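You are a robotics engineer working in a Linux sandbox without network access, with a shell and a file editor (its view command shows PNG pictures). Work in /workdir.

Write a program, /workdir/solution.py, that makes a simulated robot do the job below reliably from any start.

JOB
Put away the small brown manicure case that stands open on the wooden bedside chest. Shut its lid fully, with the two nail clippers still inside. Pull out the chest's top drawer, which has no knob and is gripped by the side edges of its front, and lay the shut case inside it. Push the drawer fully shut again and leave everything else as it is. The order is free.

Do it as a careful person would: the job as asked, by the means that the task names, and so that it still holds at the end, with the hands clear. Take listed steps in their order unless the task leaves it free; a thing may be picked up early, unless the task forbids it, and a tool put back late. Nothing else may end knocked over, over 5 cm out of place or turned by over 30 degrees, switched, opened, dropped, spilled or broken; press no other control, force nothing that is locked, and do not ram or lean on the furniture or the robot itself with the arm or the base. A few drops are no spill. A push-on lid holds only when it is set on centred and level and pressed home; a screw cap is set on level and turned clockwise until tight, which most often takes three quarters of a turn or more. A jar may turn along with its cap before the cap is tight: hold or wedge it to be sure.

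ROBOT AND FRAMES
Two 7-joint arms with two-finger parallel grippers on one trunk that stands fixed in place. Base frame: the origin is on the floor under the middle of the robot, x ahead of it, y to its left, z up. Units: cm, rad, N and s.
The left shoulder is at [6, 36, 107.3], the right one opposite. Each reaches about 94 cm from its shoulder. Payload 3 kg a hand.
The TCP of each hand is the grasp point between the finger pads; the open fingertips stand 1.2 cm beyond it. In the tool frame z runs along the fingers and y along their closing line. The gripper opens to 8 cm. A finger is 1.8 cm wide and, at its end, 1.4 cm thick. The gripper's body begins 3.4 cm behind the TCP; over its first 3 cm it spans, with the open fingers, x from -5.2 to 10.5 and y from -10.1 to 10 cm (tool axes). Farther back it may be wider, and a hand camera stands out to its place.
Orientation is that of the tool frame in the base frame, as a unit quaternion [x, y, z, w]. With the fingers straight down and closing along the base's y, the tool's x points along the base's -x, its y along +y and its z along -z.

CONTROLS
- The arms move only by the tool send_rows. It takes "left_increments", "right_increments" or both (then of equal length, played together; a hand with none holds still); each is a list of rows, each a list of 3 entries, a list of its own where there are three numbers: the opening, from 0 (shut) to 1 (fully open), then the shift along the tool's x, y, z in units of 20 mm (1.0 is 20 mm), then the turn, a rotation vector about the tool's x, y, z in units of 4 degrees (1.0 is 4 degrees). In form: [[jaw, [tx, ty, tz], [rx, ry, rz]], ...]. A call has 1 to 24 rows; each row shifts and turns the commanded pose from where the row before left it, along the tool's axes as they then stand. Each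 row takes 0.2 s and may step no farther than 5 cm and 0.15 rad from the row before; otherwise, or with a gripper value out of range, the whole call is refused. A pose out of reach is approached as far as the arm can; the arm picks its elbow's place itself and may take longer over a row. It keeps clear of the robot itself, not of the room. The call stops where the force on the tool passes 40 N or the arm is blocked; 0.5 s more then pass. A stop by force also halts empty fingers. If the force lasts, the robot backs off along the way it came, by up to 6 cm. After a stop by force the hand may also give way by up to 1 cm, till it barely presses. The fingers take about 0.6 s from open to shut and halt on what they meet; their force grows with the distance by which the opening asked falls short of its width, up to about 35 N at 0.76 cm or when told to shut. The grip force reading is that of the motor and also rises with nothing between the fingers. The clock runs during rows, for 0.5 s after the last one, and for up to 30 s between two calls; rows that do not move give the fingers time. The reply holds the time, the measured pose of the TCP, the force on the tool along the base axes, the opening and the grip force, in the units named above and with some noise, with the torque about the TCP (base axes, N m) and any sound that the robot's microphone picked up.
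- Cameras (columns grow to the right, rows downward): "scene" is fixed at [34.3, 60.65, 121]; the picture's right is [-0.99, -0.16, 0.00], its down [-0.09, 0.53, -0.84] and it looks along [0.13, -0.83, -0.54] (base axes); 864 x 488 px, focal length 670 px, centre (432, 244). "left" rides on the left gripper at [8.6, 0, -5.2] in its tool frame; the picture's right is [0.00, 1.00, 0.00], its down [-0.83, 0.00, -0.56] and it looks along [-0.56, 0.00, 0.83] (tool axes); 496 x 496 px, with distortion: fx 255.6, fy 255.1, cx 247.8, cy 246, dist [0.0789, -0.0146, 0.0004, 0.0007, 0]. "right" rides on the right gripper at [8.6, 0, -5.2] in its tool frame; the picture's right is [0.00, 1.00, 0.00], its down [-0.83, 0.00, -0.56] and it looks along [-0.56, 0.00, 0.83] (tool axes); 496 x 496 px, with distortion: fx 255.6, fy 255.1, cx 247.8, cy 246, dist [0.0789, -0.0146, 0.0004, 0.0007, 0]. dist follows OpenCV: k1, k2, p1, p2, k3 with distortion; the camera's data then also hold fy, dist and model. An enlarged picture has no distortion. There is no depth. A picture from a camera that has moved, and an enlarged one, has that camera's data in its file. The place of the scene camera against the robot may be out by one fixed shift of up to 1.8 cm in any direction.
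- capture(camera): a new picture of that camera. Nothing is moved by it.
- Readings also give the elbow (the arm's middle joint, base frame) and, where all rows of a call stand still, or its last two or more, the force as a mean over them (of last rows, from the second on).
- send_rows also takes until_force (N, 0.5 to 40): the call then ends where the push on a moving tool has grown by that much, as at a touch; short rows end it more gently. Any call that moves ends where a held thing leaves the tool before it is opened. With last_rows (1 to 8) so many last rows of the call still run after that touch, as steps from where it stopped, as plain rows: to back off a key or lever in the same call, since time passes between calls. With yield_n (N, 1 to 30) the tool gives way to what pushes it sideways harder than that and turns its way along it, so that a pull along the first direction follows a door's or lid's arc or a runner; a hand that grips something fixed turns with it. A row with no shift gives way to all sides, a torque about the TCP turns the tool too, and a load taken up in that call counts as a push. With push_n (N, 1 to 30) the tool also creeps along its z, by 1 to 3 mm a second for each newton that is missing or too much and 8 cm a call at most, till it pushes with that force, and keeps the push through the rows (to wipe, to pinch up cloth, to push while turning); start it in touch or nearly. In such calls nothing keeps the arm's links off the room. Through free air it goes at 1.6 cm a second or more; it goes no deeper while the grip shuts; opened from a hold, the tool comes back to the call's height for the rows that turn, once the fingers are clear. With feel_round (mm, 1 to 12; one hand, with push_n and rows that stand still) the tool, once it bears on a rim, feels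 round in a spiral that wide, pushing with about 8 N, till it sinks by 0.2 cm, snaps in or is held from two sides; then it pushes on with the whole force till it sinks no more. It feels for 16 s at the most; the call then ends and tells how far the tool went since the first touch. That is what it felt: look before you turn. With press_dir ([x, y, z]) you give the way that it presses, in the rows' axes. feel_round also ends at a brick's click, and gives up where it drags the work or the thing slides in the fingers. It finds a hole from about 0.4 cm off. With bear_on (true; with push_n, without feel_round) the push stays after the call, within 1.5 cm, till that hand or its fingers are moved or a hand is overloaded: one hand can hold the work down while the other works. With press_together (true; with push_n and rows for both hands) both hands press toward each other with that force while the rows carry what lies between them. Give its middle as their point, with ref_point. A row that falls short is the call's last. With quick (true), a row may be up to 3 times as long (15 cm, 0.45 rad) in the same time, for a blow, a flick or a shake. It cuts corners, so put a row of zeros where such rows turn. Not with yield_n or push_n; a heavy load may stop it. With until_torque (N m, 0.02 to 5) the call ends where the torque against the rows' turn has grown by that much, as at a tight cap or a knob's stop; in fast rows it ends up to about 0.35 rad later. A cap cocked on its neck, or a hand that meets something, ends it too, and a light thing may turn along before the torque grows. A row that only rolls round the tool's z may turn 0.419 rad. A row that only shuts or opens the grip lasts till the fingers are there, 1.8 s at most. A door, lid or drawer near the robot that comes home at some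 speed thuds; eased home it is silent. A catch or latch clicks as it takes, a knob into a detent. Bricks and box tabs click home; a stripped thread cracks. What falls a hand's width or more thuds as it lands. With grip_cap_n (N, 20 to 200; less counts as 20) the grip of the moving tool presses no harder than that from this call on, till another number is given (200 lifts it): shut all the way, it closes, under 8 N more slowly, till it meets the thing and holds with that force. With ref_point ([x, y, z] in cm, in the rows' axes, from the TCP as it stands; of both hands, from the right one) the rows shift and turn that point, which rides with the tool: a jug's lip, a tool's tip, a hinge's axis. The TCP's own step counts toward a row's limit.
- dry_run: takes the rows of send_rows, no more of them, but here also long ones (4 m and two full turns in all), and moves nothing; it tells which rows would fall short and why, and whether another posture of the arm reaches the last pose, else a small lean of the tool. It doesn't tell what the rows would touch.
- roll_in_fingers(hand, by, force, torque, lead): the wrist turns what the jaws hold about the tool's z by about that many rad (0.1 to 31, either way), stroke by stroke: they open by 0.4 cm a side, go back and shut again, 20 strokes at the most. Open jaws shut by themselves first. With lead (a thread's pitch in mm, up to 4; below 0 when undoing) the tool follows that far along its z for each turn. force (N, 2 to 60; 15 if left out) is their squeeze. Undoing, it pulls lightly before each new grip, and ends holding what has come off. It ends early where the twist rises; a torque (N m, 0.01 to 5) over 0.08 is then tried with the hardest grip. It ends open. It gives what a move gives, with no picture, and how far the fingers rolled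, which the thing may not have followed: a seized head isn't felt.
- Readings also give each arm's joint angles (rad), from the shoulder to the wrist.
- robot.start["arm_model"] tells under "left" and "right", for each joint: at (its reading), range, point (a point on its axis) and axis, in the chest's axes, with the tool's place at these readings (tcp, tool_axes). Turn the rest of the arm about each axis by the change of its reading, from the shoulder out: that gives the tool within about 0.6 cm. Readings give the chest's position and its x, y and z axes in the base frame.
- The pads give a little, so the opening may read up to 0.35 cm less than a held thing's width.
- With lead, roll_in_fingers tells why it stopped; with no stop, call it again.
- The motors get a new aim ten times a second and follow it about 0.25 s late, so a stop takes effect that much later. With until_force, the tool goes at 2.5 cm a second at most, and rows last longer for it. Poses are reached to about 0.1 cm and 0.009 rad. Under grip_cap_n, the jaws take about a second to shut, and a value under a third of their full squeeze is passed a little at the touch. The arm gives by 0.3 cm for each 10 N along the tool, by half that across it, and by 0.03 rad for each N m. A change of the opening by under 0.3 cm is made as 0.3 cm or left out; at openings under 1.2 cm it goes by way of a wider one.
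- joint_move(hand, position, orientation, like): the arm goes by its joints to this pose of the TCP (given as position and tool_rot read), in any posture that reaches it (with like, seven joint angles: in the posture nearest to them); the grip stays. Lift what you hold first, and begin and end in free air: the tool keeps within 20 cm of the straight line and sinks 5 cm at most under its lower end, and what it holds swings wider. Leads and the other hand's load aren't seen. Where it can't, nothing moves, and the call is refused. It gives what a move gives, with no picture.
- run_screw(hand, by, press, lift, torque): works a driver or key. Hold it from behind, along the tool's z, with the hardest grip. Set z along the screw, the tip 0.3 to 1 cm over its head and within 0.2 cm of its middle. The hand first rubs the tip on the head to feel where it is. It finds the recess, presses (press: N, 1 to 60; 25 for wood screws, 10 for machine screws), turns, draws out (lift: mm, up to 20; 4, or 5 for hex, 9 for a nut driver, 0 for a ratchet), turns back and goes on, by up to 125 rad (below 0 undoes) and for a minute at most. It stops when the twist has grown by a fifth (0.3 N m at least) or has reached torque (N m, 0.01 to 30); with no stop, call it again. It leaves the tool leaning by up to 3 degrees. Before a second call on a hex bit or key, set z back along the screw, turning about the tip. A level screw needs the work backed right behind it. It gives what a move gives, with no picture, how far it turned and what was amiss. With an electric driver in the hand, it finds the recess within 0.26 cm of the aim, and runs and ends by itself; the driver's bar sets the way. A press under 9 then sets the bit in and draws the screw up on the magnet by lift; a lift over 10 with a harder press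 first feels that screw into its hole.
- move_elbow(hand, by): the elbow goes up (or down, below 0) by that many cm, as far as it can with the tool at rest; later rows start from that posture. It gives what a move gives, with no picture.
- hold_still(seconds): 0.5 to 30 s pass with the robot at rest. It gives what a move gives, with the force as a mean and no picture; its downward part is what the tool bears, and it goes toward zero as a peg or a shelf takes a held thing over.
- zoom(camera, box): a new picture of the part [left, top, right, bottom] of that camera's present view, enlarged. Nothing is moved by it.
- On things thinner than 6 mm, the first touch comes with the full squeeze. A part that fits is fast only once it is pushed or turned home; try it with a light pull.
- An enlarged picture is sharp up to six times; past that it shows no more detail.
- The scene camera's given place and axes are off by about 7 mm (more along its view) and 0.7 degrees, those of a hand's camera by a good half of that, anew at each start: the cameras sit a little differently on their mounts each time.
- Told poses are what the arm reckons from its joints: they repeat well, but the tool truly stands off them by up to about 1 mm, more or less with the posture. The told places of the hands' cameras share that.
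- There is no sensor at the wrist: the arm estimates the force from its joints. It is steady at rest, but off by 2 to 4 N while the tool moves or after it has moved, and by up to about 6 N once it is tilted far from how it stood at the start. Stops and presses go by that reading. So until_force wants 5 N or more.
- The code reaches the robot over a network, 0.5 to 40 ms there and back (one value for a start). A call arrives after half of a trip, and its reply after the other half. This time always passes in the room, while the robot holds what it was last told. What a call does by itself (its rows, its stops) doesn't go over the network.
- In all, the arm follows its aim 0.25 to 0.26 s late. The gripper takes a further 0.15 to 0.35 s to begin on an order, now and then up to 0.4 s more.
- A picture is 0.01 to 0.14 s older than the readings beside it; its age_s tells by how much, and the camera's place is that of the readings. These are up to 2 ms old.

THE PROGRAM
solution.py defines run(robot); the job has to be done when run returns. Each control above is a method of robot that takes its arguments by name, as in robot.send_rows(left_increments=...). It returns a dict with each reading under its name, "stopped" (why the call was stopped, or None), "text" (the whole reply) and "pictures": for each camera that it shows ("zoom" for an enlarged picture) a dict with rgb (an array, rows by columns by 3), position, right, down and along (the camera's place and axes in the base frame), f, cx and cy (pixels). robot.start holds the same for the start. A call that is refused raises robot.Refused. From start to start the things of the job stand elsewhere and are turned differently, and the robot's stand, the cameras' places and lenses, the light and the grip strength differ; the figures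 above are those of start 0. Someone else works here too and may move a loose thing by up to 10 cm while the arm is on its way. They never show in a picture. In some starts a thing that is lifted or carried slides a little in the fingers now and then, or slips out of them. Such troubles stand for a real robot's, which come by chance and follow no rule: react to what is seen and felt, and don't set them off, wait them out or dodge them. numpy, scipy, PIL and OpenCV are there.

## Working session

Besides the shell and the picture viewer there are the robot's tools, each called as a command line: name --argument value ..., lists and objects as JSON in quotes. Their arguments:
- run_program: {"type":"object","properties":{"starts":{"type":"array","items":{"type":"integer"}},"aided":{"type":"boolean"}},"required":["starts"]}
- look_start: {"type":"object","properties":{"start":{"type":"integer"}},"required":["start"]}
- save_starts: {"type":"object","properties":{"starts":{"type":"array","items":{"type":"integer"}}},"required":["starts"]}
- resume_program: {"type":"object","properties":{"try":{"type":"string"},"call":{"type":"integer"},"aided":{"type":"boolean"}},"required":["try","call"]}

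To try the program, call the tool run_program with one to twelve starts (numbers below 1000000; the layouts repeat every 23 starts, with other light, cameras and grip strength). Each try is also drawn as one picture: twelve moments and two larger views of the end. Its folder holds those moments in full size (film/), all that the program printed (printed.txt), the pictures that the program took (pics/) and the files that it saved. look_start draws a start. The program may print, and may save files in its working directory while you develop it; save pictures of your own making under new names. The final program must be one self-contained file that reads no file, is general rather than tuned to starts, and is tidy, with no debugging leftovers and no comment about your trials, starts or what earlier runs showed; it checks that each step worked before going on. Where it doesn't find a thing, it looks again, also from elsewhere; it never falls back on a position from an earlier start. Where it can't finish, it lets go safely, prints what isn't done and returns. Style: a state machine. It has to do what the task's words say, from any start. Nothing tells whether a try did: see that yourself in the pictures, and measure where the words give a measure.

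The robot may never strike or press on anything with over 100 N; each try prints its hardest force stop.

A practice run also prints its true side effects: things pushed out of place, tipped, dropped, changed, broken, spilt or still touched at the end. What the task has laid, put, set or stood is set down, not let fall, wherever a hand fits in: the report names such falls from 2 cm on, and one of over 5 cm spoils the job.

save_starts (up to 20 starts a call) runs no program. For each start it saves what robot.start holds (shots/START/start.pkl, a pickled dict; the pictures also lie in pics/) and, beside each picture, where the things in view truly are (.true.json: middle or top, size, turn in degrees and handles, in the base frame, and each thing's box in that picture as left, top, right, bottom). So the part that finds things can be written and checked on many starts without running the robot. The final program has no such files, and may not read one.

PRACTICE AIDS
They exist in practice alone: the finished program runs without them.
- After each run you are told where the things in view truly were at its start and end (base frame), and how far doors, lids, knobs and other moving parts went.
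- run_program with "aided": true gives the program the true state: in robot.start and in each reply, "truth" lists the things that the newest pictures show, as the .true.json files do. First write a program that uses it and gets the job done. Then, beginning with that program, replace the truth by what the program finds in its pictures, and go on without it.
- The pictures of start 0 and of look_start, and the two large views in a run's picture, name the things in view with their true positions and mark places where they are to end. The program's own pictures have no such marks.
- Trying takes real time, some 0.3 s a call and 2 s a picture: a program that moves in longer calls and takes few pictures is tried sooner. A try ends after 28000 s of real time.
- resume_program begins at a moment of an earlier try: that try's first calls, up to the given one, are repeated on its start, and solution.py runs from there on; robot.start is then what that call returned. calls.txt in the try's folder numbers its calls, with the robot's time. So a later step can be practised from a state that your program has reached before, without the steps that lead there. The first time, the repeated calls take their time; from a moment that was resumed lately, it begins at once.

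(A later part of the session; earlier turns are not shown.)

```bash
cd /workdir && sed -n 1,420p solution.py
```

```text
"""Shuts the manicure case, lays it in the chest's top drawer and pushes the drawer home.

Lengths are in cm, angles in rad and forces in N; places are in the robot's base frame.
"""
import itertools
import math
from typing import NamedTuple

import cv2
import numpy as np
from scipy.ndimage import map_coordinates
from scipy.optimize import least_squares
from scipy.spatial.transform import Rotation

UP = np.array([0.0, 0.0, 1.0])

# The chest.
TOP_Z = 59.1
CHEST_WIDTH = 48.0
CHEST_DEPTH = 49.4
FRONT_INSET = 0.2           # the drawer's face lies this far behind the top's edge
SIDE_INSET = 0.2            # and its side edges this far inside the top's
FRONT_THICKNESS = 1.6
GROOVE_DEPTH = 1.4          # of the finger groove behind the front's side edge
DRAWER_WALL = 4.5           # from the chest's side to the drawer's inside
DRAWER_FLOOR_Z = 44.3
WALL_GAP = 10.0             # from the chest's right side to the room's wall

# The case.
CASE_LENGTH = 10.65
CASE_WIDTH = 6.25
CASE_CORNER = 1.4
CASE_HEIGHT = 2.1
CASE_BEVEL = 0.28
HINGE_BACK = 3.2            # from the case's middle
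HINGE_Z = 1.0
LID_LENGTH = HINGE_BACK + CASE_WIDTH / 2

# The arms, and their hands in tool axes.
WRIST_BACK = 20.7
WRIST_ASIDE = 8.8
MAX_STRETCH = 72.0          # from shoulder to wrist
GOOD_SLACK = 0.18           # left to the joints' ends, or as much before a dead point
LEAST_SLACK = 0.07
WALL_ROOM = 15.0            # the gaps to the wall and to the robot itself that count as one rad
ROBOT_ROOM = 6.0
PARKED_HAND = np.array([38.0, 0.0, -15.0])     # from its shoulder
HAND_RADIUS = 14.0          # with the margin that the robot keeps from it
STAND_EDGE = np.array([16.5, 75.5])     # x and z, with the margin that the robot keeps from it
BULK_RADIUS = 5.5           # of the balls that stand for the elbow, the wrist and the hand
JOINT_HALF_WIDTH = 6.5
HAND_BULK = np.array([(0, 5, -6), (0, -5, -6), (5.5, 0, -6)])
FULL_OPENING = 8.0
FULL_GRIP = 200.0           # lifts the cap on the grip's force
FINGERTIP = 1.2
FINGER_WIDTH = 1.8
PAD_OUTLINE = np.array([(0.84, 4.05, 0.94), (0.84, 4.96, 0.94), (0.84, 4.96, -0.54),
                        (-0.96, 4.96, -0.54), (-0.96, 4.05, -0.54)])
PAD_NORMALS = np.array([(0, 0, 1), (0, 1, 0), (0, 0.7, -0.7), (0, 0, -1)])
FINGER_PIXELS = np.array([(90, 305), (170, 305), (170, 425), (70, 500), (0, 500), (0, 390)])
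PALM_ROW = 450
HAND_HULL = np.array([(x, y, z) for x, half in ((-5.2, 2.5), (-3.2, 10.2), (3.2, 10.2), (10.6, 1.5))
                      for y in (-half, half) for z in (-3.4, -10.0)])

# How the job is done.
TRAVEL_Z = TOP_Z + 14
SWING_Z = TOP_Z + 22        # where an arm may change its posture
FIRST_PULL = 7.0            # from here on, upright fingers fit behind the drawer's front
FULL_PULL = 25.0
EDGE_TOP_Z = 56.2
EDGE_OPENING = 2.8
EDGE_GRIP = 20.0
CLASP_OFFSET = 2.1          # the fingers take the case this far from its clasp button
GRASP_HEIGHT = FINGERTIP + 0.35
CARRY_LIFT = 2.5
AJAR_ANGLE = math.radians(5)    # a lid that is not latched stands open farther than this
OPEN_ANGLE = math.radians(11)


class Setback(Exception):
    """A step did not work; the job goes on from a new look."""


# ---------------------------------------------------------------- geometry

def heading(angle):
    return np.array([math.cos(angle), math.sin(angle), 0.0])


def unit(vector):
    return vector / np.linalg.norm(vector)


def wrap(angle):
    return (angle + math.pi) % math.tau - math.pi


def turn(axis, angle):
    return Rotation.from_rotvec(np.asarray(axis) * angle).as_matrix()


def angle_between(first, second):
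    return Rotation.from_matrix(first.T @ second).magnitude()


def pointing_down(yaw, lean=0.0):
    """Tool axes with the camera looking toward `yaw` and the fingers leaning that way."""
    return turn(UP, yaw) @ turn([0, 1, 0], -lean) @ np.diag([-1.0, 1.0, -1.0])


def raised(pose, height):
    point, axes = pose
    return point + UP * max(0, height - point[2]), axes


def steps_along(start, poses, step, swing):
    """Poses on straight lines from `start` through `poses`, no farther apart than `step` and `swing`."""
    for (point, axes), (goal, goal_axes) in zip([start, *poses], poses):
        spin = Rotation.from_matrix(axes.T @ goal_axes).as_rotvec()
        count = max(1, math.ceil(max(np.linalg.norm(goal - point) / step, np.linalg.norm(spin) / swing)))
        for share in np.arange(1, count + 1) / count:
            yield point + share * (goal - point), axes @ turn(spin, share)


def finger_lead(axes, direction):
    """How far the fingertips' foremost corner stands ahead of the TCP in this direction."""
    x, _, z = direction @ axes
    return FINGERTIP * z + FINGER_WIDTH / 2 * abs(x)


def climb(score, start, steps, halvings):
    """Pattern search for the highest score; gives that score and its place."""
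    place, steps = np.array(start, float), np.array(steps, float)
    best = score(place)
    for _ in range(halvings):
        moved = True
        while moved:
            moved = False
            for step in np.vstack([np.diag(steps), -np.diag(steps)]):
                value = score(place + step) if step.any() else best
                if value > best:
                    place, best, moved = place + step, value, True
        steps /= 2
    return best, place


class Chest:
    """The chest, placed by the left front corner of its top and the heading of its depth."""

    def __init__(self, x, y, yaw):
        self.x, self.y, self.yaw = x, y, yaw
        self.back, self.right = heading(yaw), heading(yaw - math.pi / 2)

    @classmethod
    def around(cls, x, y, yaw):
        corner = cls(x, y, yaw).at(-CHEST_DEPTH / 2, -CHEST_WIDTH / 2)
        return cls(corner[0], corner[1], yaw)

    def at(self, back, right, z=TOP_Z):
        return np.array([self.x, self.y, z]) + back * self.back + right * self.right

    def area(self, front, rear, inset, z):
        return np.array([self.at(front, inset, z), self.at(front, CHEST_WIDTH - inset, z),
                         self.at(rear, CHEST_WIDTH - inset, z), self.at(rear, inset, z)])

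    def top(self, inset=0.0):
        return self.area(inset, CHEST_DEPTH - inset, inset, TOP_Z)

    def drawer_floor(self, pulled):
        return self.area(FRONT_INSET + FRONT_THICKNESS - pulled, 0, DRAWER_WALL, DRAWER_FLOOR_Z)

    def edges(self):
        """Each edge as its two ends and the normals of the two faces that meet in it."""
        top, normals = self.top(), (-self.back, self.right, self.back, -self.right)
        edges = [(top[i], top[(i + 1) % 4], UP, normals[i]) for i in range(4)]
        for right, normal in ((SIDE_INSET, -self.right), (CHEST_WIDTH - SIDE_INSET, self.right)):
            ends = [self.at(FRONT_INSET, right, z) for z in (DRAWER_FLOOR_Z, EDGE_TOP_Z - 0.6)]
            edges.append((*ends, -self.back, normal))
        return edges


CASE_OUTLINE = np.array([
    np.sign(heading(a)[:2]) * [CASE_WIDTH / 2 - CASE_CORNER, CASE_LENGTH / 2 - CASE_CORNER]
    + CASE_CORNER * heading(a)[:2] for a in np.radians(np.arange(11.25, 360, 22.5))])
HINGE_BOX = np.array(list(itertools.product((-3.4, -3.0), (-3.0, 3.0), (0.85, 1.2))))
CLASP_BOX = np.array(list(itertools.product((3.0, 3.6), (-0.55, 0.55), (0.7, 0.95))))


class Case(NamedTuple):
    """The case: its middle, the heading from hinge to clasp, the lid's angle, what it stands on."""
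    x: float
    y: float
    yaw: float
    lid: float
    floor: float

    @property
    def middle(self):
        return np.array([self.x, self.y, self.floor])

    def parts(self):
        """Points that span the tray, the lid, the hinge and the clasp button."""
        def ring(z, inset):
            size = np.array([CASE_WIDTH, CASE_LENGTH])
            return np.column_stack([CASE_OUTLINE * (1 - 2 * inset / size), np.full(len(CASE_OUTLINE), z)])

        hinge = np.array([-HINGE_BACK, 0, HINGE_Z])
        tray = np.vstack([ring(0.1, CASE_BEVEL), ring(HINGE_Z, 0)])
        lid = np.vstack([ring(HINGE_Z, 0), ring(CASE_HEIGHT, CASE_BEVEL)])
        lid = (lid - hinge) @ turn([0, 1, 0], -self.lid).T + hinge
        axes = turn(UP, self.yaw)
        return [part @ axes.T + self.middle for part in (tray, lid, HINGE_BOX, CLASP_BOX)]


# ---------------------------------------------------------------- seeing

def polygon_mask(shape, pixels):
    mask = np.zeros(shape, np.uint8)
    corners = np.round(np.clip(pixels, -3e4, 3e4) * 16).astype(np.int32)
    return cv2.fillConvexPoly(mask, cv2.convexHull(corners), 1, shift=4) > 0


def wide_parts(mask, width):
    disc = cv2.getStructuringElement(cv2.MORPH_ELLIPSE, (width, width))
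    return cv2.morphologyEx(mask.astype(np.uint8), cv2.MORPH_OPEN, disc)


def sample(image, pixels):
    return map_coordinates(image.astype(np.float32, copy=False),
                           [pixels[..., 1], pixels[..., 0]], order=1)


class View:
    """A picture without distortion, with its camera. Hand pictures are taken with open jaws."""

    def __init__(self, picture, shift=0.0):
        self.on_hand = "dist" in picture
        self.focal = np.array([picture["f"], picture.get("fy", picture["f"])])
        self.centre = np.array([picture["cx"], picture["cy"]])
        self.eye = np.asarray(picture["position"], float) + shift
        self.axes = np.array([picture["right"], picture["down"], picture["along"]], float)
        rgb = np.ascontiguousarray(picture["rgb"])
        self.shape = rgb.shape[:2]
        self.seen = np.ones(self.shape, bool)
        self.clear = self.seen
        if self.on_hand:
            lens = np.eye(3)
            lens[:2] = np.column_stack([np.diag(self.focal), self.centre])
            dist = np.asarray(picture["dist"], float)
            rgb = cv2.undistort(rgb, lens, dist)
            inside = cv2.undistort(self.seen.astype(np.uint8), lens, dist)
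            self.seen = cv2.erode(inside, np.ones((5, 5), np.uint8)) > 0
            self.clear = self.seen.copy()
            self.clear[PALM_ROW:] = False
            for finger in (FINGER_PIXELS, FINGER_PIXELS * [-1, 1] + [self.shape[1], 0]):
                self.clear &= ~polygon_mask(self.shape, finger)
        self.rgb = cv2.GaussianBlur(rgb.astype(np.float32), (0, 0), 0.8) + 6
        # Redness is measured against the grey things in view: the hand's own fingers, else the room.
        redness = np.log(self.rgb[..., 0] / self.rgb[..., 1])
        greys = redness[self.seen & ~self.clear] if self.on_hand else redness.ravel()
        self.redness = redness - np.median(greys[greys < np.percentile(greys, 20) + 0.2])

    def project(self, points):
        local = (points - self.eye) @ self.axes.T
        return local[..., :2] / np.maximum(local[..., 2:], 0.5) * self.focal + self.centre

    def on_level(self, pixel, z):
        ray = np.append((pixel - self.centre) / self.focal, 1) @ self.axes
        return self.eye + ray * (z - self.eye[2]) / ray[2]

    def mask(self, points, shrink=1):
        shape = self.shape[0] // shrink, self.shape[1] // shrink
        return polygon_mask(shape, (self.project(points) + 0.5) / shrink - 0.5)


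def shrunk(image, shrink):
    size = image.shape[1] // shrink, image.shape[0] // shrink
    return cv2.resize(image.astype(np.float32), size, interpolation=cv2.INTER_AREA)


def camera_shift(view, position, axes):
    """How far a hand camera sits off its told place (tool axes), from the dark finger pads.

    Gives how well the pads' outline matched, and the shift.
    """
    points = np.vstack([np.linspace(a, b, 8)[1:-1] for a, b in zip(PAD_OUTLINE, PAD_OUTLINE[1:])])
    normals = np.repeat(PAD_NORMALS, 6, axis=0)
    points, normals = (np.vstack([half, half * [1, -1, 1]]) for half in (points, normals))
    brightness = np.log(view.rgb.max(axis=2))

    def contrast(shift, width):
        outer, inner = (
            sample(brightness, view.project((points + side * normals - shift[..., None, :]) @ axes.T + position))
            for side in (width, -width))
        return np.tanh((outer - inner) / 0.8).mean(axis=-1)

    grid = np.array(list(itertools.product(np.linspace(-1.2, 1.2, 21), repeat=3)))
    start = grid[np.argmax(contrast(grid, 0.12))]
    return climb(lambda shift: contrast(shift, 0.06), start, (0.06, 0.06, 0.06), 4)


def drawer_gaps(chest, views):
    """How clearly dark lines between drawers run across the face taken for the front."""
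    face = np.array([[chest.at(0, right * CHEST_WIDTH, z) for right in np.linspace(0.2, 0.8, 60)]
                     for z in np.arange(10, 52, 0.25)])
    best = 0.0
    for view in views:
        if unit(face.mean(axis=(0, 1)) - view.eye) @ chest.back < 0.15:
            continue
        pixels = view.project(face)
        wood = (sample(view.clear & (view.redness > 0.28), pixels) > 0.5).astype(np.uint8)
        brightness = cv2.blur(np.log(sample(view.rgb[..., 0], pixels) + 1), (9, 1))
        lines = cv2.morphologyEx(brightness, cv2.MORPH_BLACKHAT, np.ones((11, 1), np.uint8))
        lines *= cv2.erode(wood, np.ones((13, 5), np.uint8))
        best = max(best, np.median(lines.max(axis=0)))
    return best


def find_chest(views):
    """Places the chest to a few cm by its red-brown outline; None if it isn't in the views."""
    shrink, maps = 4, []
    for view in views:
        wood = np.clip((view.redness - 0.3) / 0.15, 0, 1) * view.seen
        # What a piece of wood encloses may be glare or lie on it.
        other = view.clear.copy()
        for outline in cv2.findContours(wide_parts(wood > 0.5, 9), cv2.RETR_EXTERNAL, cv2.CHAIN_APPROX_SIMPLE)[0]:
            other &= ~polygon_mask(view.shape, outline[:, 0])
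        # The arms may hide the chest from the scene camera, so its misses count for little.
        trust, miss = (1.0, 0.9) if view.on_hand else (0.4, 0.08)
        maps.append((view, shrunk(trust * (wood - 0.1 * other), shrink), shrunk(miss * other, shrink)))

    def score(place):
        top = Chest.around(*place).top()
        body = np.vstack([top, top * [1, 1, 0]])
        return sum(gain[view.mask(body, shrink)].sum() - loss[view.mask(top, shrink)].sum()
                   for view, gain, loss in maps)

    grid = itertools.product(range(50, 120, 7), range(-77, 78, 7), np.radians(range(-30, 60, 15)))
    fits = [climb(score, seed, (4, 4, 0.1), 5) for seed in sorted(grid, key=score)[-10:]]
    best, (x, y, yaw) = max(fits, key=lambda fit: fit[0])
    if best < 1000:
        return None
    turns = [Chest.around(x, y, wrap(yaw + quarter * math.pi / 2)) for quarter in range(4)]
    away = unit(np.array([x, y, 0.0]))
    return max(turns, key=lambda chest: drawer_gaps(chest, views) + 0.2 * chest.back @ away)


def edge_points(chest, view, reach):
    """Where wood ends within `reach` of the chest's outline: (edge's index, pixels) pairs."""
    warmth = view.rgb[..., 0] - view.rgb[..., 1]
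    found = []
    for index, (start, end, *faces) in enumerate(chest.edges()):
        heights = [(view.eye - start) @ face for face in faces]
        if min(heights) > -1 or max(heights) < 1:
            continue
        along = unit(np.subtract(*view.project(np.array([end, start]))))
        pixels = []
        for point in np.linspace(start, end, 60)[2:-2]:
            depth = (point - view.eye) @ view.axes[2]
            if depth < 3:
                continue
            middle, outside = view.project(np.array([point, point + 0.1 * sum(faces)]))
            across = np.array([-along[1], along[0]])
            across *= np.sign(across @ (outside - middle))
            span = int(reach * view.focal[0] / depth) + 5
            line = middle + np.arange(-span, span + 1)[:, None] * across
            clear, redness = sample(view.clear, line) > 0.99, sample(view.redness, line)
            ends = [i for i in range(4, len(line) - 4) if clear[i - 4:i + 5].all()
                    and redness[i - 4:i - 1].min() > 0.44 and redness[i + 2:i + 5].max() < 0.29
                    and redness[i] < 0.39 <= redness[i - 1]]
            if ends:
                window = line[ends[-1] - 4:ends[-1] + 5]
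                profile = sample(warmth, window)
                share = np.clip((profile - profile[-2:].mean()) / (profile[:2].mean() - profile[-2:].mean()), 0, 1)
                pixels.append(window[0] + (share.sum() - 0.5) * across)
        if len(pixels) >= 4:
            found.append((index, np.array(pixels)))
    return found


def fit_chest(chest, views, reaches, leeway):
    """Fits the chest's outline to the wood's edges, with this much leeway in x, y and yaw.

    Gives the chest and, for each of its edges, how many of the points found lie on it.
    """
    support = np.zeros(len(chest.edges()))
    for reach in reaches:
        found = [(view, *edge) for view in views for edge in edge_points(chest, view, reach)]
        before = np.array([chest.x, chest.y, chest.yaw])

        def misses(place):
            edges, result = Chest(*place).edges(), []
            for view, index, pixels in found:
                plane = view.axes @ np.cross(*(end - view.eye for end in edges[index][:2]))
                offsets = (pixels - view.centre) / view.focal @ plane[:2] + plane[2]
                result.append(offsets / np.linalg.norm(plane[:2] / view.focal))
            return result

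        def residuals(step):
            return np.concatenate([step, *misses(before + step * leeway)])

        place = before + least_squares(residuals, np.zeros(3), loss="soft_l1").x * leeway
        support[:] = 0
        for (_, index, _), miss in zip(found, misses(place)):
            support[index] += (abs(miss) < 5).sum()
        chest = Chest(*place)
    return chest, support


def case_evidence(view, surface):
    """Per pixel of a wooden surface: toward 1 for the case, toward -1 for the rest, 0 if unseen."""
    region = view.mask(surface) & view.clear
    if region.sum() < 2000:
        return np.zeros(view.shape, np.float32)
    brightness = view.rgb[..., 0] / np.median(view.rgb[..., 0][region])
    grey = (0.725 - view.redness / max(np.median(view.redness[region]), 0.5)) / 0.1
    dark = (0.3 - brightness) / 0.08
    yellowness = view.rgb[..., 1] / view.rgb[..., 2]
    paper = wide_parts((grey > 0) & (yellowness > np.median(yellowness[region])), 7) > 0
    glare = wide_parts((grey > -0.8) & (brightness > np.interp(grey, (2, 3), (0.8, 1.15))), 15) > 0
```

View /workdir/runs/033_start745/film.png

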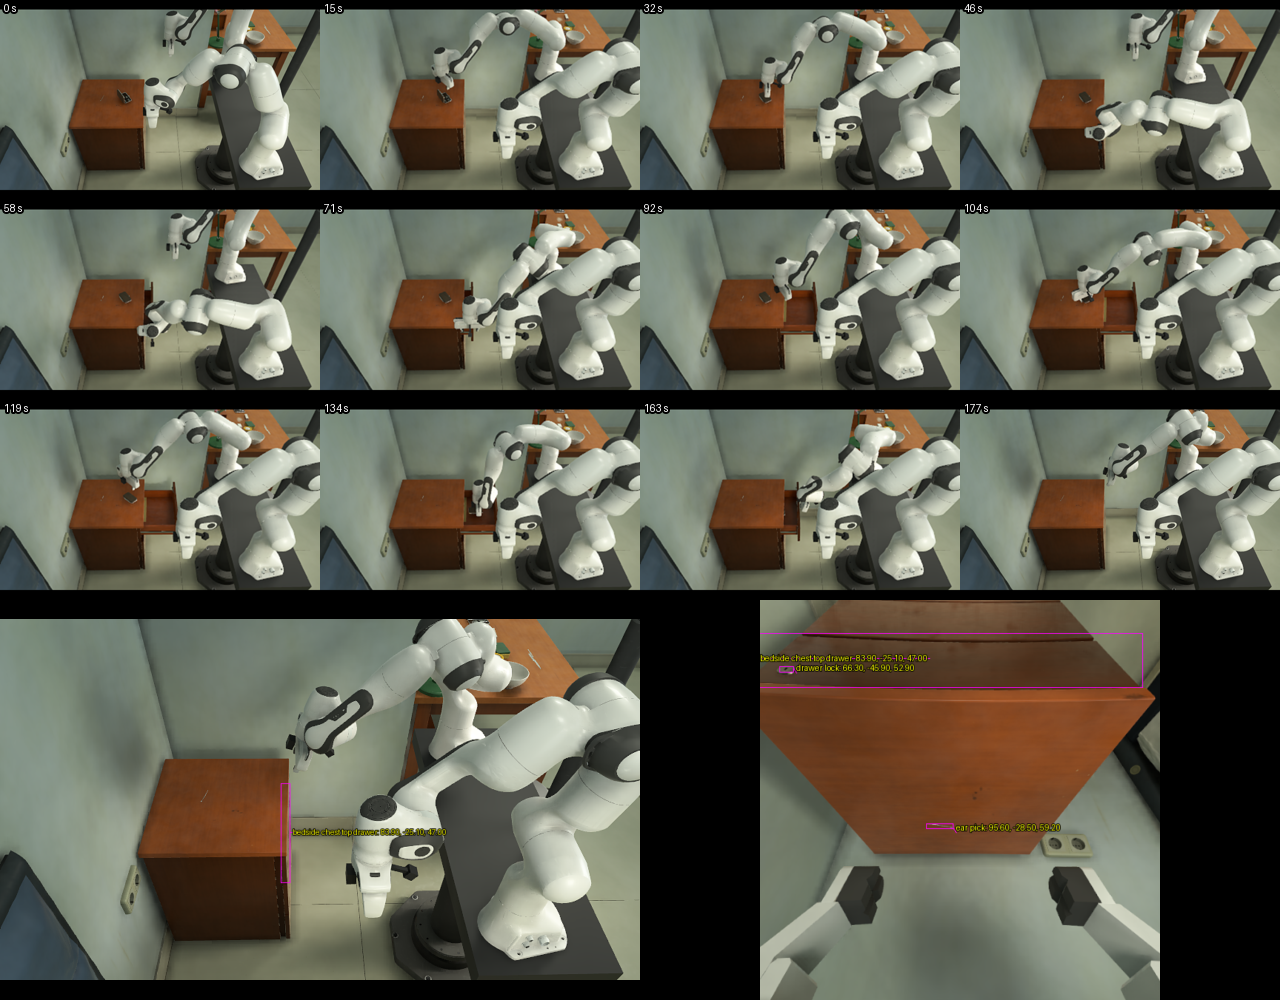

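```bash
cd /workdir && sed -n 420,780p solution.py
```

```text
    glare = wide_parts((grey > -0.8) & (brightness > np.interp(grey, (2, 3), (0.8, 1.15))), 15) > 0
    # Glare may lie on the case as well as on the wood, so it tells nothing.
    evidence = np.clip(np.maximum(grey, dark), -1, 1) * ~glare
    evidence[paper] = -1
    return evidence * region


def fit_case(views, surface, guess=None):
    """Fits the case's outline to what is not wood on a surface, near `guess` if there is one.

    Gives the case and the overlap of the two outlines, or None and 0.
    """
    floor, shrink = surface[0, 2], 2
    evidence = [case_evidence(view, surface) for view in views]
    maps = [shrunk(image, shrink) for image in evidence]

    def outlines(place, shrink):
        parts = Case(*place, floor).parts()
        return [np.logical_or.reduce([view.mask(part, shrink) for part in parts]) for view in views]

    def score(place, maps=maps, shrink=shrink):
        if not 0 <= place[3] <= math.pi:
            return -math.inf
        return sum(image[outline].sum() for image, outline in zip(maps, outlines(place, shrink)))

    if guess is not None:
        seeds = [guess[:4]]
    else:
        seeds = []
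        for view, image in zip(views, evidence):
            _, _, stats, middles = cv2.connectedComponentsWithStats(wide_parts(image > 0, 7))
            for blob in np.argsort(-stats[1:, cv2.CC_STAT_AREA])[:2] + 1:
                for yaw, lid in itertools.product(np.radians(range(0, 360, 20)), (0.0, 0.8, 1.5, 2.2)):
                    bulk = np.vstack(Case(0, 0, yaw, lid, floor).parts()[:2]).mean(axis=0)
                    x, y, _ = view.on_level(middles[blob], bulk[2]) - bulk
                    seeds.append((x, y, yaw, lid))
        seeds = sorted(seeds, key=score)[-12:]
    if not seeds:
        return None, 0.0
    _, place = max((climb(score, seed, (0.8, 0.8, 0.16, 0.16), 3) for seed in seeds), key=lambda fit: fit[0])
    _, place = climb(lambda place: score(place, evidence, 1), place, (0.2, 0.2, 0.04, 0.08), 4)

    both = either = 0
    for image, outline in zip(evidence, outlines(place, 1)):
        near = cv2.dilate(outline.astype(np.uint8), np.ones((21, 21), np.uint8)) > 0
        both += (outline & (image > 0)).sum()
        either += (outline & (image != 0) | near & (image > 0)).sum()
    return (Case(*place, floor), both / either) if both > 800 else (None, 0.0)


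# ---------------------------------------------------------------- moving

class Linkage:
    """An arm's joints. The arm follows rows with the least joint motion, which is foreseen here."""

    LEVER = 30.0            # weighs a turn of the tool against a shift

    def __init__(self, model, origin):
        self.zero = np.array(model["at"])
        self.low, self.high = np.transpose(model["range"])
        self.points = np.add(model["point"], origin)
        self.spindles = np.array([unit(np.array(axis)) for axis in model["axis"]])
        self.tcp = np.add(model["tcp"], origin)
        self.tool_axes = Rotation.from_matrix(np.transpose(model["tool_axes"])).as_matrix()
        self.wall = None            # a point of it, and the direction into it

    def forward(self, joints):
        """The tool's pose, how it moves with each joint, and the middles of the arm's bulky parts."""
        axes, shift, points, spindles = np.eye(3), np.zeros(3), [], []
        turns = Rotation.from_rotvec(self.spindles * (joints - self.zero)[:, None]).as_matrix()
        for point, spindle, turned in zip(self.points, self.spindles, turns):
            points.append(axes @ point + shift)
            spindles.append(axes @ spindle)
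            axes = axes @ turned
            shift = points[-1] - axes @ point
        tcp, axes = axes @ self.tcp + shift, axes @ self.tool_axes
        rates = np.hstack([np.cross(spindles, tcp - np.array(points)), self.LEVER * np.array(spindles)])
        bulk = [points[i] + side * JOINT_HALF_WIDTH * spindles[i] for i in (3, 5) for side in (-1, 1)]
        return (tcp, axes), rates.T, np.vstack([bulk, HAND_BULK @ axes.T + tcp])

    def room(self, bulk):
        """The least gap from these parts to the robot's stand, the parked hand or the wall, as slack."""
        from_hand = np.minimum(bulk - self.points[0] * [1, -1, 1] - PARKED_HAND, [math.inf, math.inf, 0])
        to_hand = np.linalg.norm(from_hand, axis=1).min() - HAND_RADIUS
        to_stand = np.linalg.norm(np.maximum(bulk[:, ::2] - STAND_EDGE, 0), axis=1).min()
        to_wall = math.inf if self.wall is None else ((self.wall[0] - bulk) @ self.wall[1]).min()
        return min((min(to_stand, to_hand) - BULK_RADIUS) / ROBOT_ROOM, (to_wall - BULK_RADIUS) / WALL_ROOM)

    def swings_clear(self, joints, posture):
        """Whether the arm has room while it goes straight by its joints to this posture."""
        first, *rest = (self.room(self.forward(between)[2]) for between in np.linspace(joints, posture, 12))
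        return min(rest) > min(first - 0.02, LEAST_SLACK)

    def solve(self, joints, pose, rounds):
        """The joints near these that reach the pose, and their slack (below 0 if they don't)."""
        for _ in range(rounds):
            (point, axes), rates, bulk = self.forward(joints)
            miss = np.append(pose[0] - point, self.LEVER * Rotation.from_matrix(pose[1] @ axes.T).as_rotvec())
            if np.linalg.norm(miss) < 0.05:
                agility = np.linalg.svd(rates, compute_uv=False)[-1] / 20
                return joints, min(agility, self.room(bulk), *(joints - self.low), *(self.high - joints))
            step = rates.T @ np.linalg.solve(rates @ rates.T + 0.05 * np.eye(6), miss)
            joints = joints + step * min(1, 0.3 / abs(step).max())
        return joints, -1.0

    def follow(self, joints, poses):
        """The joints at the end of a way, and their least slack along it."""
        least = math.inf
        for pose in steps_along(self.forward(joints)[0], poses, 2.5, 0.12):
            joints, slack = self.solve(joints, pose, 6)
            least = min(least, slack)
            if least < 0:
                break
        return joints, least

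    def postures(self, pose):
        """Joints that reach the pose, with the elbow up or swung in toward the robot's middle."""
        x, y, _ = pose[0] - self.points[0]
        bearing, found = math.atan2(y, x) * self.spindles[0, 2], []
        middle = (self.low[6] + self.high[6]) / 2
        for swing, roll in itertools.product((0, 0.3, 0.6, 0.9), (0, 1.8, -1.8)):
            joints, _ = self.solve(np.array([bearing + swing, 1.0, -swing, 1.8, roll, 0.6, middle]), pose, 40)
            joints[6] = middle + wrap(joints[6] - middle)
            joints, slack = self.solve(joints, pose, 1)
            if slack > LEAST_SLACK and joints[2] < 0.3 and all(abs(joints - old).max() > 0.15 for old in found):
                found.append(joints)
        return found


class Plan(NamedTuple):
    """A way for an arm, with the posture to begin it in (None where plain rows lead there)."""
    arm: "Arm"
    way: list
    posture: np.ndarray
    slack: float


class Arm:
    """One arm: moves along poses, each a pair of the TCP's place and the tool's axes."""

    def __init__(self, robot, name):
        self.robot, self.name = robot, name
        self.linkage = Linkage(robot.start["arm_model"][name], robot.start["chest position"])
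        self.shoulder = self.linkage.points[0]
        self.read(robot.start)
        self.aim = self.position, self.axes
        self.jaw = min(self.opening / FULL_OPENING, 1.0)
        self.pad_match, self.camera_shift = 0.3, np.zeros(3)
        self.way = [self.aim]
        self.baulked = []           # first poses of the ways on which the arm was blocked
        self.sounds = ""
        self.parked = False

    def read(self, reply):
        self.position = np.array(reply[self.name + "_position"], float)
        self.axes = Rotation.from_quat(reply[self.name + "_tool_rot"]).as_matrix()
        self.joints = np.array(reply[self.name + "_joint angles"], float)
        self.opening = reply[self.name + "_opening"]

    def bearing(self, point):
        x, y, _ = point - self.shoulder
        return math.atan2(y, x)

    def within_stretch(self, pose):
        x, y, z = (pose[0] - self.shoulder) @ pose[1]
        return math.hypot(z - WRIST_BACK, math.hypot(x, y) - WRIST_ASIDE) < MAX_STRETCH

    def arrive(self, reply, aim):
        """Takes in the reply to a move; gives why the arm stopped short of its aim, or None."""
        self.read(reply)
        self.sounds += "".join(line for line in reply["text"].splitlines() if line.startswith("heard"))
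        stopped = reply["stopped"] or (np.linalg.norm(self.position - aim[0]) > 1 and "it was blocked")
        if not stopped:
            self.aim = aim
            return None
        if "blocked" in stopped:
            self.baulked.append(self.way[0])
        self.aim = self.position, self.axes
        return stopped

    def play(self, poses, step, swing=0.12, **options):
        """Moves along the poses; gives why the arm stopped short, or None."""
        aims = list(steps_along(self.aim, poses, step, swing))
        for first in range(0, len(aims), 24):
            batch, rows = aims[first:first + 24], []
            for (point, axes), (goal, goal_axes) in zip([self.aim, *batch], batch):
                spin = Rotation.from_matrix(axes.T @ goal_axes).as_rotvec()
                rows.append([self.jaw, ((goal - point) @ axes / 2).tolist(), (np.degrees(spin) / 4).tolist()])
            stopped = self.arrive(self.robot.send_rows(**{self.name + "_increments": rows}, **options), batch[-1])
            if stopped:
                return stopped
        return None

    def move(self, *poses, step=3.5, **options):
        """A move that has to run to its end."""
        stopped = self.play(poses, step, **options)
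        if stopped:
            raise Setback(f"the {self.name} arm stopped: {stopped}")

    def shift(self, offset, **options):
        self.move((self.aim[0] + offset, self.aim[1]), **options)

    def feel(self, offset, force, step=0.2):
        """Creeps by `offset`; True if it touched something on the way."""
        return self.play([(self.aim[0] + offset, self.aim[1])], step, until_force=force) is not None

    def set_jaws(self, opening, grip=FULL_GRIP):
        self.jaw = opening / FULL_OPENING
        self.play([self.aim], 1, grip_cap_n=grip)

    def route(self, pose):
        """Up, and across to above `pose` with the wrist turning through its middle range."""
        poses = [raised(self.aim, TRAVEL_Z), raised(pose, TRAVEL_Z)]
        if angle_between(self.aim[1], pose[1]) > 2.2:
            middle = (poses[0][0] + poses[1][0]) / 2
            poses.insert(1, (middle, pointing_down(self.bearing(middle))))
        return poses

    def plan(self, way):
        """The best posture for a way: the one that rows lead to, if that leaves slack enough."""
        plan = Plan(self, way, None, -1.0)
        if not all(map(self.within_stretch, way)):
            return plan
        joints, slack = self.linkage.follow(self.joints, self.route(way[0]))
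        if slack > LEAST_SLACK:
            plan = plan._replace(slack=self.linkage.follow(joints, way)[1])
        if plan.slack < GOOD_SLACK:
            joints, _ = self.linkage.follow(self.joints, [raised(self.aim, SWING_Z)])
            for posture in self.linkage.postures(raised(way[0], SWING_Z)):
                _, slack = self.linkage.follow(posture, way)
                if slack > plan.slack + 0.03 and self.linkage.swings_clear(joints, posture):
                    plan = Plan(self, way, posture, slack)
        if any(np.linalg.norm(point - way[0][0]) < 1.5 and angle_between(axes, way[0][1]) < 0.05
               for point, axes in self.baulked):
            return plan._replace(slack=min(plan.slack, 1.1 * LEAST_SLACK))
        return plan

    def begin(self, plan):
        """Goes with open jaws to the first pose of a plan's way."""
        if plan is None:
            raise Setback("the place is out of reach")
        self.jaw, self.way, self.parked, pose = 1.0, plan.way, False, plan.way[0]
        if plan.posture is None:
            self.move(*self.route(pose), pose)
        else:
            self.play([raised(self.aim, SWING_Z)], 3.5)
            if self.position[2] < TRAVEL_Z - 5:
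                raise Setback(f"the {self.name} hand does not come up")
            point, axes = over = raised(pose, SWING_Z)
            reply = self.robot.joint_move(hand=self.name, position=point.tolist(), like=plan.posture.tolist(),
                                          orientation=Rotation.from_matrix(axes).as_quat().tolist())
            if self.arrive(reply, over):
                raise Setback(f"the {self.name} arm did not get into its posture")
            self.move(pose)
        if np.linalg.norm(self.position - pose[0]) > 0.2 or angle_between(self.axes, pose[1]) > 0.015:
            self.aim = self.position, self.axes
            self.move(pose)

    def park(self):
        """Draws the hand back toward the shoulder, and to the left as far as the wall asks for."""
        if not self.parked:
            self.begin(best_plan(self.plan([(self.shoulder + PARKED_HAND + [aside / 2, aside, 0], pointing_down(0))])
                                 for aside in (0, 5, 10)))
            self.parked = True

    def view(self, picture):
        """The hand camera's picture, with the camera where the finger pads say it is."""
        if self.pad_match < 0.65 and self.opening > FULL_OPENING - 0.1:
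            match, shift = camera_shift(View(picture), self.position, self.axes)
            if match > self.pad_match:
                self.pad_match, self.camera_shift = match, shift
        return View(picture, self.axes @ self.camera_shift)

    def look(self):
        return self.view(self.robot.capture(camera=self.name)["pictures"][self.name])


def best_plan(plans):
    """The first plan with slack enough, else the best one that will do, else None."""
    best = None
    for plan in plans:
        if plan.slack >= GOOD_SLACK:
            return plan
        if plan.slack > (best.slack if best else LEAST_SLACK):
            best = plan
    return best


# ---------------------------------------------------------------- the job

class Job:
    """The state machine. Each state is a method that gives the next state, or None at the end."""

    TRIES = {"survey": 8, "search": 9, "inspect": 25, "shut_lid": 7, "drag_case": 4, "open_drawer": 7,
             "pick_case": 8, "lay_case": 8, "shut_drawer": 5}

    def __init__(self, robot):
        self.robot = robot
        self.arms = [Arm(robot, "left"), Arm(robot, "right")]
        pictures = robot.start["pictures"]
        self.room_views = [View(pictures["scene"])] + [arm.view(pictures[arm.name]) for arm in self.arms]
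        self.tries = dict.fromkeys(self.TRIES, 0)
        self.chest = self.case = self.arm = self.carry = None
        self.pulled = 0.0           # how far the drawer stands out
        self.shut = False           # the lid has been pressed home, and has not been seen open since
        self.latched = False        # the clasp has been heard to take, and the case not handled since
        self.laid = False           # the case has been set down in the drawer

    def run(self):
        state, setbacks = self.survey, 0
        while state is not None:
            self.tries[state.__name__] += 1
            if self.tries[state.__name__] > self.TRIES[state.__name__]:
                state = self.shut_drawer if self.pulled and state != self.shut_drawer else None
                continue
            try:
                state = state()
            except (Setback, self.robot.Refused) as trouble:
                print(f"{state.__name__}: {trouble}")
                setbacks += 1
                if state not in (self.survey, self.shut_drawer):
                    state = self.inspect if self.pulled or setbacks % 3 else self.survey
        self.finish()

    # -- arms

    def place_chest(self, chest):
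        self.chest = chest
        for arm in self.arms:
            arm.linkage.wall = chest.at(0, CHEST_WIDTH + WALL_GAP), chest.right

    def begin(self, plan):
        """Parks the other arm and goes to where the plan's way begins."""
        if plan is None:
            raise Setback("the place is out of reach")
        for arm in self.arms:
            if arm is not plan.arm:
                arm.park()
        self.arm = plan.arm
        self.arm.begin(plan)
        return self.arm

    def arms_near(self, point):
        return sorted(self.arms, key=lambda arm: np.linalg.norm(point - arm.shoulder))

    def drawer_clearance(self, point, axes):
        """The least gap between the hand at this pose and the walls of the open drawer."""
        floor = self.chest.drawer_floor(self.pulled)
        hull = HAND_HULL @ axes.T + point
        near, far = hull - floor[0], floor[2] - hull
        return min((gap @ way).min() for gap in (near, far) for way in (self.chest.back, self.chest.right))

    # -- looking

    def views_from(self, point, swings):
        """Views with the wrist swung this way and that, at `point` or as near as an arm comes."""
        arm = self.arms_near(point)[0]
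        bearing, views = arm.bearing(point), []
        for swing in swings:
            axes = pointing_down(bearing + swing)
            self.begin(best_plan(arm.plan([(point - short * heading(bearing), axes)]) for short in range(0, 40, 2)))
```

```bash
cd /workdir && sed -n 780,1109p solution.py
```

```text
            self.begin(best_plan(arm.plan([(point - short * heading(bearing), axes)]) for short in range(0, 40, 2)))
            views.append(arm.look())
        return views

    def top_views(self, back):
        return self.views_from(self.chest.at(back, CHEST_WIDTH / 2, TOP_Z + 24), (-1.2, 1.2))

    def drawer_views(self, aside):
        return self.views_from(self.chest.at(-self.pulled / 2, CHEST_WIDTH / 2 + aside, TRAVEL_Z), (-0.9, 0.9))

    def surface(self, floor):
        return self.chest.top(0.4) if floor == TOP_Z else self.chest.drawer_floor(self.pulled)

    def case_in(self, views, floor, guess=None):
        """The case on this floor, if the views show it well."""
        case, overlap = fit_case(views, self.surface(floor), guess)
        if overlap < 0.85 and guess is not None:
            return self.case_in(views, floor)
        return case if overlap > 0.75 else None

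    def close_look(self):
        """Looks at the case from two sides, where it was seen last."""
        point = self.case.middle * [1, 1, 0] + UP * TRAVEL_Z
        return self.case_in(self.views_from(point, (0.6, -0.6)), self.case.floor)

    def confirm_case(self):
        """A last look before touching the case: it has to lie where the move was planned for."""
        before = self.case
        now = self.case_in([self.arm.look()], before.floor, before)
        if now is None:
            raise Setback("the case is no longer in view")
        if np.linalg.norm(now.middle - before.middle) > 1 or abs(wrap(2 * (now.yaw - before.yaw))) > 0.2:
            self.case = now
            raise Setback("the case has been moved")
        return now._replace(yaw=before.yaw + wrap(2 * (now.yaw - before.yaw)) / 2, lid=before.lid)

    # -- states

    def survey(self):
        """Finds the chest, and the case on it."""
        if self.tries["survey"] > 1:
            for arm in self.arms:
                arm.park()
                self.room_views.append(arm.look())
            self.room_views[0] = View(self.robot.capture(camera="scene")["pictures"]["scene"])
        chest = find_chest(self.room_views)
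        if chest is None:
            raise Setback("the chest is not in view")
        self.place_chest(chest)
        views = self.top_views((18, 12, 6)[self.tries["survey"] % 3])
        self.room_views += views
        chest, support = fit_chest(find_chest(self.room_views) or chest, views, (4, 1.5, 0.8), (5, 5, 0.2))
        front, right, rear, left, *_ = support
        if min(front, left, max(right, rear)) < 16:
            raise Setback("the chest's edges are not clear")
        self.place_chest(chest)
        self.case = self.case_in(views, TOP_Z)
        return self.inspect

    def search(self):
        """Looks for the case on the top and in the drawer, each time from elsewhere."""
        shift = (0, 1, -1)[self.tries["search"] % 3]
        self.case = self.case_in(self.top_views(15 + 7 * shift), TOP_Z)
        if self.case is None and self.pulled > FIRST_PULL:
            self.case = self.case_in(self.drawer_views(7 * shift), DRAWER_FLOOR_Z)
        if self.case is None:
            raise Setback("the case is not in view")
        return self.inspect

    def inspect(self):
        """Looks where and how the case lies, and picks the next step by that."""
        self.case = self.case and self.close_look()
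        if self.case is None:
            return self.search
        self.laid &= self.case.floor == DRAWER_FLOOR_Z
        self.shut &= self.case.lid < (OPEN_ANGLE if self.latched else AJAR_ANGLE)
        if not self.shut:
            return self.shut_lid
        if self.laid:
            return self.shut_drawer
        return self.pick_case if self.pulled > FULL_PULL - 1 else self.open_drawer

    def reaching_axes(self):
        """Tool axes for touching the case; far leans turn the camera up, away from the chest's top."""
        bearing = self.arm.bearing(self.case.middle)
        return [pointing_down(bearing, math.radians(lean)) @ turn(UP, math.pi * (lean > 20))
                for lean in range(0, 46, 5)]

    def lid_way(self, case, axes):
        """Over the case, down behind the lid, over with it to just above its rim, and down on it."""
        path = [(4.2, max(2.6, 1.5 + LID_LENGTH * math.sin(case.lid)))]
        if case.lid > 0.5:
            behind = 3.6 - LID_LENGTH * min(math.cos(case.lid), 0)
            height = LID_LENGTH * math.sin(max(case.lid, math.pi / 2)) - 1.8
            path = [(-behind, height), (0.5, 4.4), (3.0, 3.6), (4.2, 2.6)]
        points = [case.middle + (ahead - HINGE_BACK) * heading(case.yaw) + (up + HINGE_Z + FINGERTIP) * UP
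                  for ahead, up in path]
        over_case = case.middle * [1, 1, 0] + UP * TRAVEL_Z
        return [(point, axes) for point in (over_case, points[0] + 4.5 * UP, *points, points[-1] - 2.5 * UP)]

    def shut_lid(self):
        """Folds the lid over with the shut fingers and presses it till the clasp takes."""
        arm, case = self.arm, self.case
        if case.lid > 2.6:
            raise Setback("the lid lies too flat to be pushed up")
        if case.floor == TOP_Z:
            choices = self.reaching_axes()
        else:
            choices = [axes for axes in (pointing_down(self.chest.yaw + i * math.pi / 2) for i in range(4))
                       if min(self.drawer_clearance(*pose) for pose in self.lid_way(case, axes)) > 0.3]
        self.begin(best_plan(arm.plan(self.lid_way(case, axes)) for axes in choices))
        _, above, *fold, _ = self.lid_way(self.confirm_case(), arm.aim[1])
        arm.jaw = 0.0
        try:
            arm.move(above, step=1.5)
            arm.move(*fold, step=0.5, until_force=9)
            touched = arm.feel(-2.5 * UP, min(8 + 2 * self.tries["shut_lid"], 16))
            lid_top = arm.position[2] - finger_lead(arm.axes, -UP) - case.floor
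        finally:
            arm.shift(3 * UP)
        if not touched or abs(lid_top - CASE_HEIGHT) > 0.6:
            raise Setback("the lid was not felt at its shut height")
        self.shut, self.latched = True, any("click" in arm.sounds for arm in self.arms)
        return self.inspect

    def drag_case(self):
        """Draws a shut case that lies too far off toward the shoulder, with the fingertips on its lid."""
        arm = self.arm
        toward = -heading(arm.bearing(self.case.middle))
        spot = self.case.middle + UP * (CASE_HEIGHT + FINGERTIP) + toward
        self.begin(best_plan(arm.plan([(spot + rise * UP, axes) for rise in (10, -1)])
                             for axes in self.reaching_axes()))
        self.confirm_case()
        arm.jaw = 0.0
        try:
            arm.shift(-5 * UP, step=1)
            if not arm.feel(-7 * UP, 8, step=0.3):
                raise Setback("the case was not felt")
            arm.shift(5 * toward, step=0.5, push_n=6)
        finally:
            arm.shift(3 * UP)
        return self.inspect

    def edge_way(self, axes, goal):
        """To look at the front's left edge, beside it, round it, out to `goal` with it, and away."""
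        chest, lean = self.chest, math.acos(min(-axes[2, 2], 1))
        level = chest.at(FRONT_INSET + FRONT_THICKNESS / 2 - self.pulled,
                         SIDE_INSET - finger_lead(axes, chest.right), EDGE_TOP_Z - 1.8 * lean)
        beside, inside = level - 1.8 * chest.right, level + GROOVE_DEPTH * chest.right
        pull = (self.pulled - goal) * chest.back
        points = beside + 1.5 * chest.back + 2 * UP, beside, inside, inside + pull, beside + pull
        return [(point, axes) for point in points] + [raised((points[-1], axes), TRAVEL_Z)]

    def edge_plans(self, leans, goal):
        """Ways with the fingers leaning toward the chest's side, the camera on either side of them."""
        chest = self.chest
        for slant, lean, arm, roll in itertools.product(
                (0, 0.12), np.radians(leans), self.arms_near(chest.at(0, 0)), (0, math.pi)):
            axes = turn(chest.right, slant) @ pointing_down(chest.yaw - math.pi / 2, lean) @ turn(UP, roll)
            yield arm.plan(self.edge_way(axes, goal))

    def open_drawer(self):
        """Pinches the front's side edge and pulls: first from the groove behind it, then upright."""
        in_groove = self.pulled < FIRST_PULL - 1
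        leans, goal = ((40, 35, 30, 25), FIRST_PULL) if in_groove else ((0, 15), FULL_PULL)
        arm = self.begin(best_plan(self.edge_plans(leans, goal)))
        flush = self.pulled < 0.5
        if flush:
            self.chest, _ = fit_chest(self.chest, [arm.look()], (1.2, 0.6), (0.5, 0.5, 1e-6))
        chest, (beside, axes) = self.chest, self.edge_way(arm.aim[1], goal)[1]
        search = (0, 0.45, -0.45)[(self.tries["open_drawer"] - 1) % 3] * flush * chest.back
        arm.jaw = EDGE_OPENING / FULL_OPENING
        try:
            arm.move((beside + search, axes), (beside + search + 0.8 * chest.right, axes), step=0.5)
            touched = arm.feel((1 + GROOVE_DEPTH + 0.4 * in_groove) * chest.right, 7, step=0.15)
            if touched or in_groove:
                arm.shift(-0.15 * chest.right)
            self.pull_edge(goal)
        finally:
            arm.set_jaws(EDGE_OPENING)
            arm.shift(((beside - arm.aim[0]) @ chest.right) * chest.right, step=1)
        return self.inspect if self.pulled > FULL_PULL - 1 else self.open_drawer

    def pull_edge(self, goal):
        """Pulls in stages, each from where the runners have led the hand, so that no side load builds up."""
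        arm, back = self.arm, self.chest.back
        arm.set_jaws(0, EDGE_GRIP)
        middle = self.chest.at(FRONT_INSET + FRONT_THICKNESS / 2, 0)
        axes = arm.aim[1]
        while True:
            if not FRONT_THICKNESS - 0.4 < arm.opening < FRONT_THICKNESS + 0.9:
                raise Setback("the drawer's edge is not between the fingers")
            self.pulled = max(0.0, (middle - arm.position) @ back)
            if self.pulled > goal - 0.4:
                return
            stage, step = (1.5, 0.3) if self.pulled < 1 else (min(9, goal + 0.1 - self.pulled), 1)
            before = arm.position
            stopped = arm.play([(before - stage * back, axes)], step)
            if stopped:
                self.pulled += (before - arm.position) @ back
                raise Setback(f"the drawer does not follow: {stopped}")

    def grasps(self):
        """Poses across the case's width, beside its clasp button; the easiest first."""
        case, bearing = self.case, self.arm.bearing(self.case.middle)
        yaws = sorted((case.yaw + math.pi / 2, case.yaw - math.pi / 2), key=lambda yaw: abs(wrap(yaw - bearing)))
        for lean, yaw, side in itertools.product(np.radians((0, 6, 12)), yaws, (-1, 1)):
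            point = case.middle + side * CLASP_OFFSET * heading(yaw) + GRASP_HEIGHT * UP
            if case.floor == TOP_Z or self.drawer_clearance(point, pointing_down(yaw, lean)) > 0.3:
                yield point, yaw, lean

    def resting_poses(self, lean):
        """Poses that hold the case on the drawer's floor, as near its front as the hand fits in."""
        for quarter, aside in itertools.product((0, -1), (0, -4, 4, -7.5, 7.5)):
            axes = pointing_down(self.chest.yaw + quarter * math.pi / 2, lean)
            for back in np.arange(-self.pulled, 0, 0.25):
                point = self.chest.at(back, CHEST_WIDTH / 2 + aside, DRAWER_FLOOR_Z + GRASP_HEIGHT)
                if self.drawer_clearance(point, axes) > 1.3:
                    yield point, axes
                    break

    def carrying_plans(self):
        """Ways from above the case down to it, low over top and drawer, and down to the drawer's floor."""
        for point, yaw, lean in self.grasps():
            taking = [(point + rise * UP, pointing_down(yaw, lean)) for rise in (8, 0, CARRY_LIFT)]
            if self.arm.plan(taking).slack > LEAST_SLACK:
                for rest in self.resting_poses(lean):
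                    yield self.arm.plan(taking + [raised(rest, point[2] + CARRY_LIFT), rest])

    def holds_case(self):
        return CASE_WIDTH - 0.6 < self.arm.opening < CASE_WIDTH + 1.2

    def pick_case(self):
        """Takes the shut case across its width."""
        planned, plan = self.case, best_plan(self.carrying_plans())
        if plan is None:
            return self.drag_case if planned.floor == TOP_Z else self.shut_drawer
        arm = self.begin(plan)
        _, (point, axes), _, *self.carry = plan.way
        self.case = self.confirm_case()
        swing = turn(UP, self.case.yaw - planned.yaw)
        point, axes = self.case.middle + swing @ (point - planned.middle), swing @ axes
        self.laid = self.latched = False
        try:
            arm.move((point + 3.5 * UP, axes), step=1.5)
            arm.move((point, axes), step=0.4, until_force=8)
            arm.set_jaws(0)
            if not self.holds_case():
                raise Setback("the case is not between the fingers")
        except Setback:
            arm.set_jaws(FULL_OPENING)
            raise
        return self.lay_case

    def lay_case(self):
        """Carries the case into the drawer, and lets go once it bears on the floor."""
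        arm, case, (point, axes) = self.arm, self.case, self.arm.aim
        over_rest, (rest, rest_axes) = self.carry
        lifted, lowered = (point + CARRY_LIFT * UP, axes), (rest + CARRY_LIFT * UP, rest_axes)
        across = steps_along(lifted, [over_rest], 2, 0.1)
        try:
            for poses, step in (([lifted], 0.8), ([*across, lowered], 3.5)):
                arm.move(*poses, step=step)
                if not self.holds_case():
                    raise Setback("the case slipped from the fingers")
            self.laid = arm.feel(-(CARRY_LIFT + 0.8) * UP, 7, step=0.25)
        except Setback:
            self.case = None
            if self.holds_case():
                arm.feel(-UP * (arm.position[2] - rest[2] + 0.5), 7, step=0.4)
            raise
        finally:
            arm.set_jaws(FULL_OPENING)
        swing = rest_axes @ axes.T
        x, y, _ = rest + swing @ (case.middle - point)
        self.case = Case(x, y, case.yaw + math.atan2(swing[1, 0], swing[0, 0]), 0.0, DRAWER_FLOOR_Z)
        arm.shift(3 * UP, step=1)
        return self.inspect

    def pushing_pose(self, pulled, right, roll):
        """Fingertips on the front's face: upright near the robot, leaning where the top is in the way."""
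        chest = self.chest
        axes = pointing_down(chest.yaw, np.interp(pulled, (12, 22), (0.35, 0))) @ turn(UP, roll)
        return chest.at(FRONT_INSET - finger_lead(axes, chest.back) - pulled, right, EDGE_TOP_Z - 0.6), axes

    def pushing_plans(self):
        """Ways down before the front and in with it, away from the lock."""
        stages = self.pulled + 2.5, max(self.pulled - 1, 0.7), np.clip(self.pulled - 1, 0.7, 12), 0.7, 0
        arms = sorted(self.arms, key=lambda arm: arm is not self.arm)
        for arm, right, roll in itertools.product(arms, (22, 14, 30, 6), (0, math.pi)):
            poses = [self.pushing_pose(pulled, right, roll) for pulled in stages]
            yield arm.plan([raised(poses[0], TOP_Z + 2), *poses])

    def shut_drawer(self):
        """Pushes the drawer in, and eases it home till a further push moves it no more."""
        plan = best_plan(self.pushing_plans())
        arm, back = self.begin(plan), self.chest.back
        _, before, touch, *inward, (home, _) = plan.way
        arm.set_jaws(0)
        arm.move(before, step=1, until_force=10)
        try:
            arm.move(touch, step=0.3, until_force=18)
            arm.move(*inward, step=0.5, until_force=18)
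            for _ in range(4):
                left = (home - arm.position) @ back
                stopped = arm.feel((left + 1) * back, 12, step=0.06)
                if stopped and left - (home - arm.position) @ back < 0.15:
                    break
        finally:
            self.pulled = float(np.clip((home - arm.position) @ back, 0, self.pulled))
            arm.shift(-2.5 * back, step=1)
        if self.pulled > 0.6:
            raise Setback("the drawer did not go home")
        self.pulled = 0.0
        return None

    def finish(self):
        """Takes the hand clear and tells what is left undone."""
        if self.arm is not None:
            self.arm.jaw = 1.0
            self.arm.play([raised(self.arm.aim, SWING_Z)], 3.5)
        undone = [text for text, done in (
            ("the lid is not shut", self.shut),
            ("the case has not been laid in the drawer", self.laid),
            ("the drawer is not shut", not self.pulled)) if not done]
        print("Not done: " + "; ".join(undone) if undone else "The shut case lies in the shut drawer.")


def run(robot):
    Job(robot).run()
```

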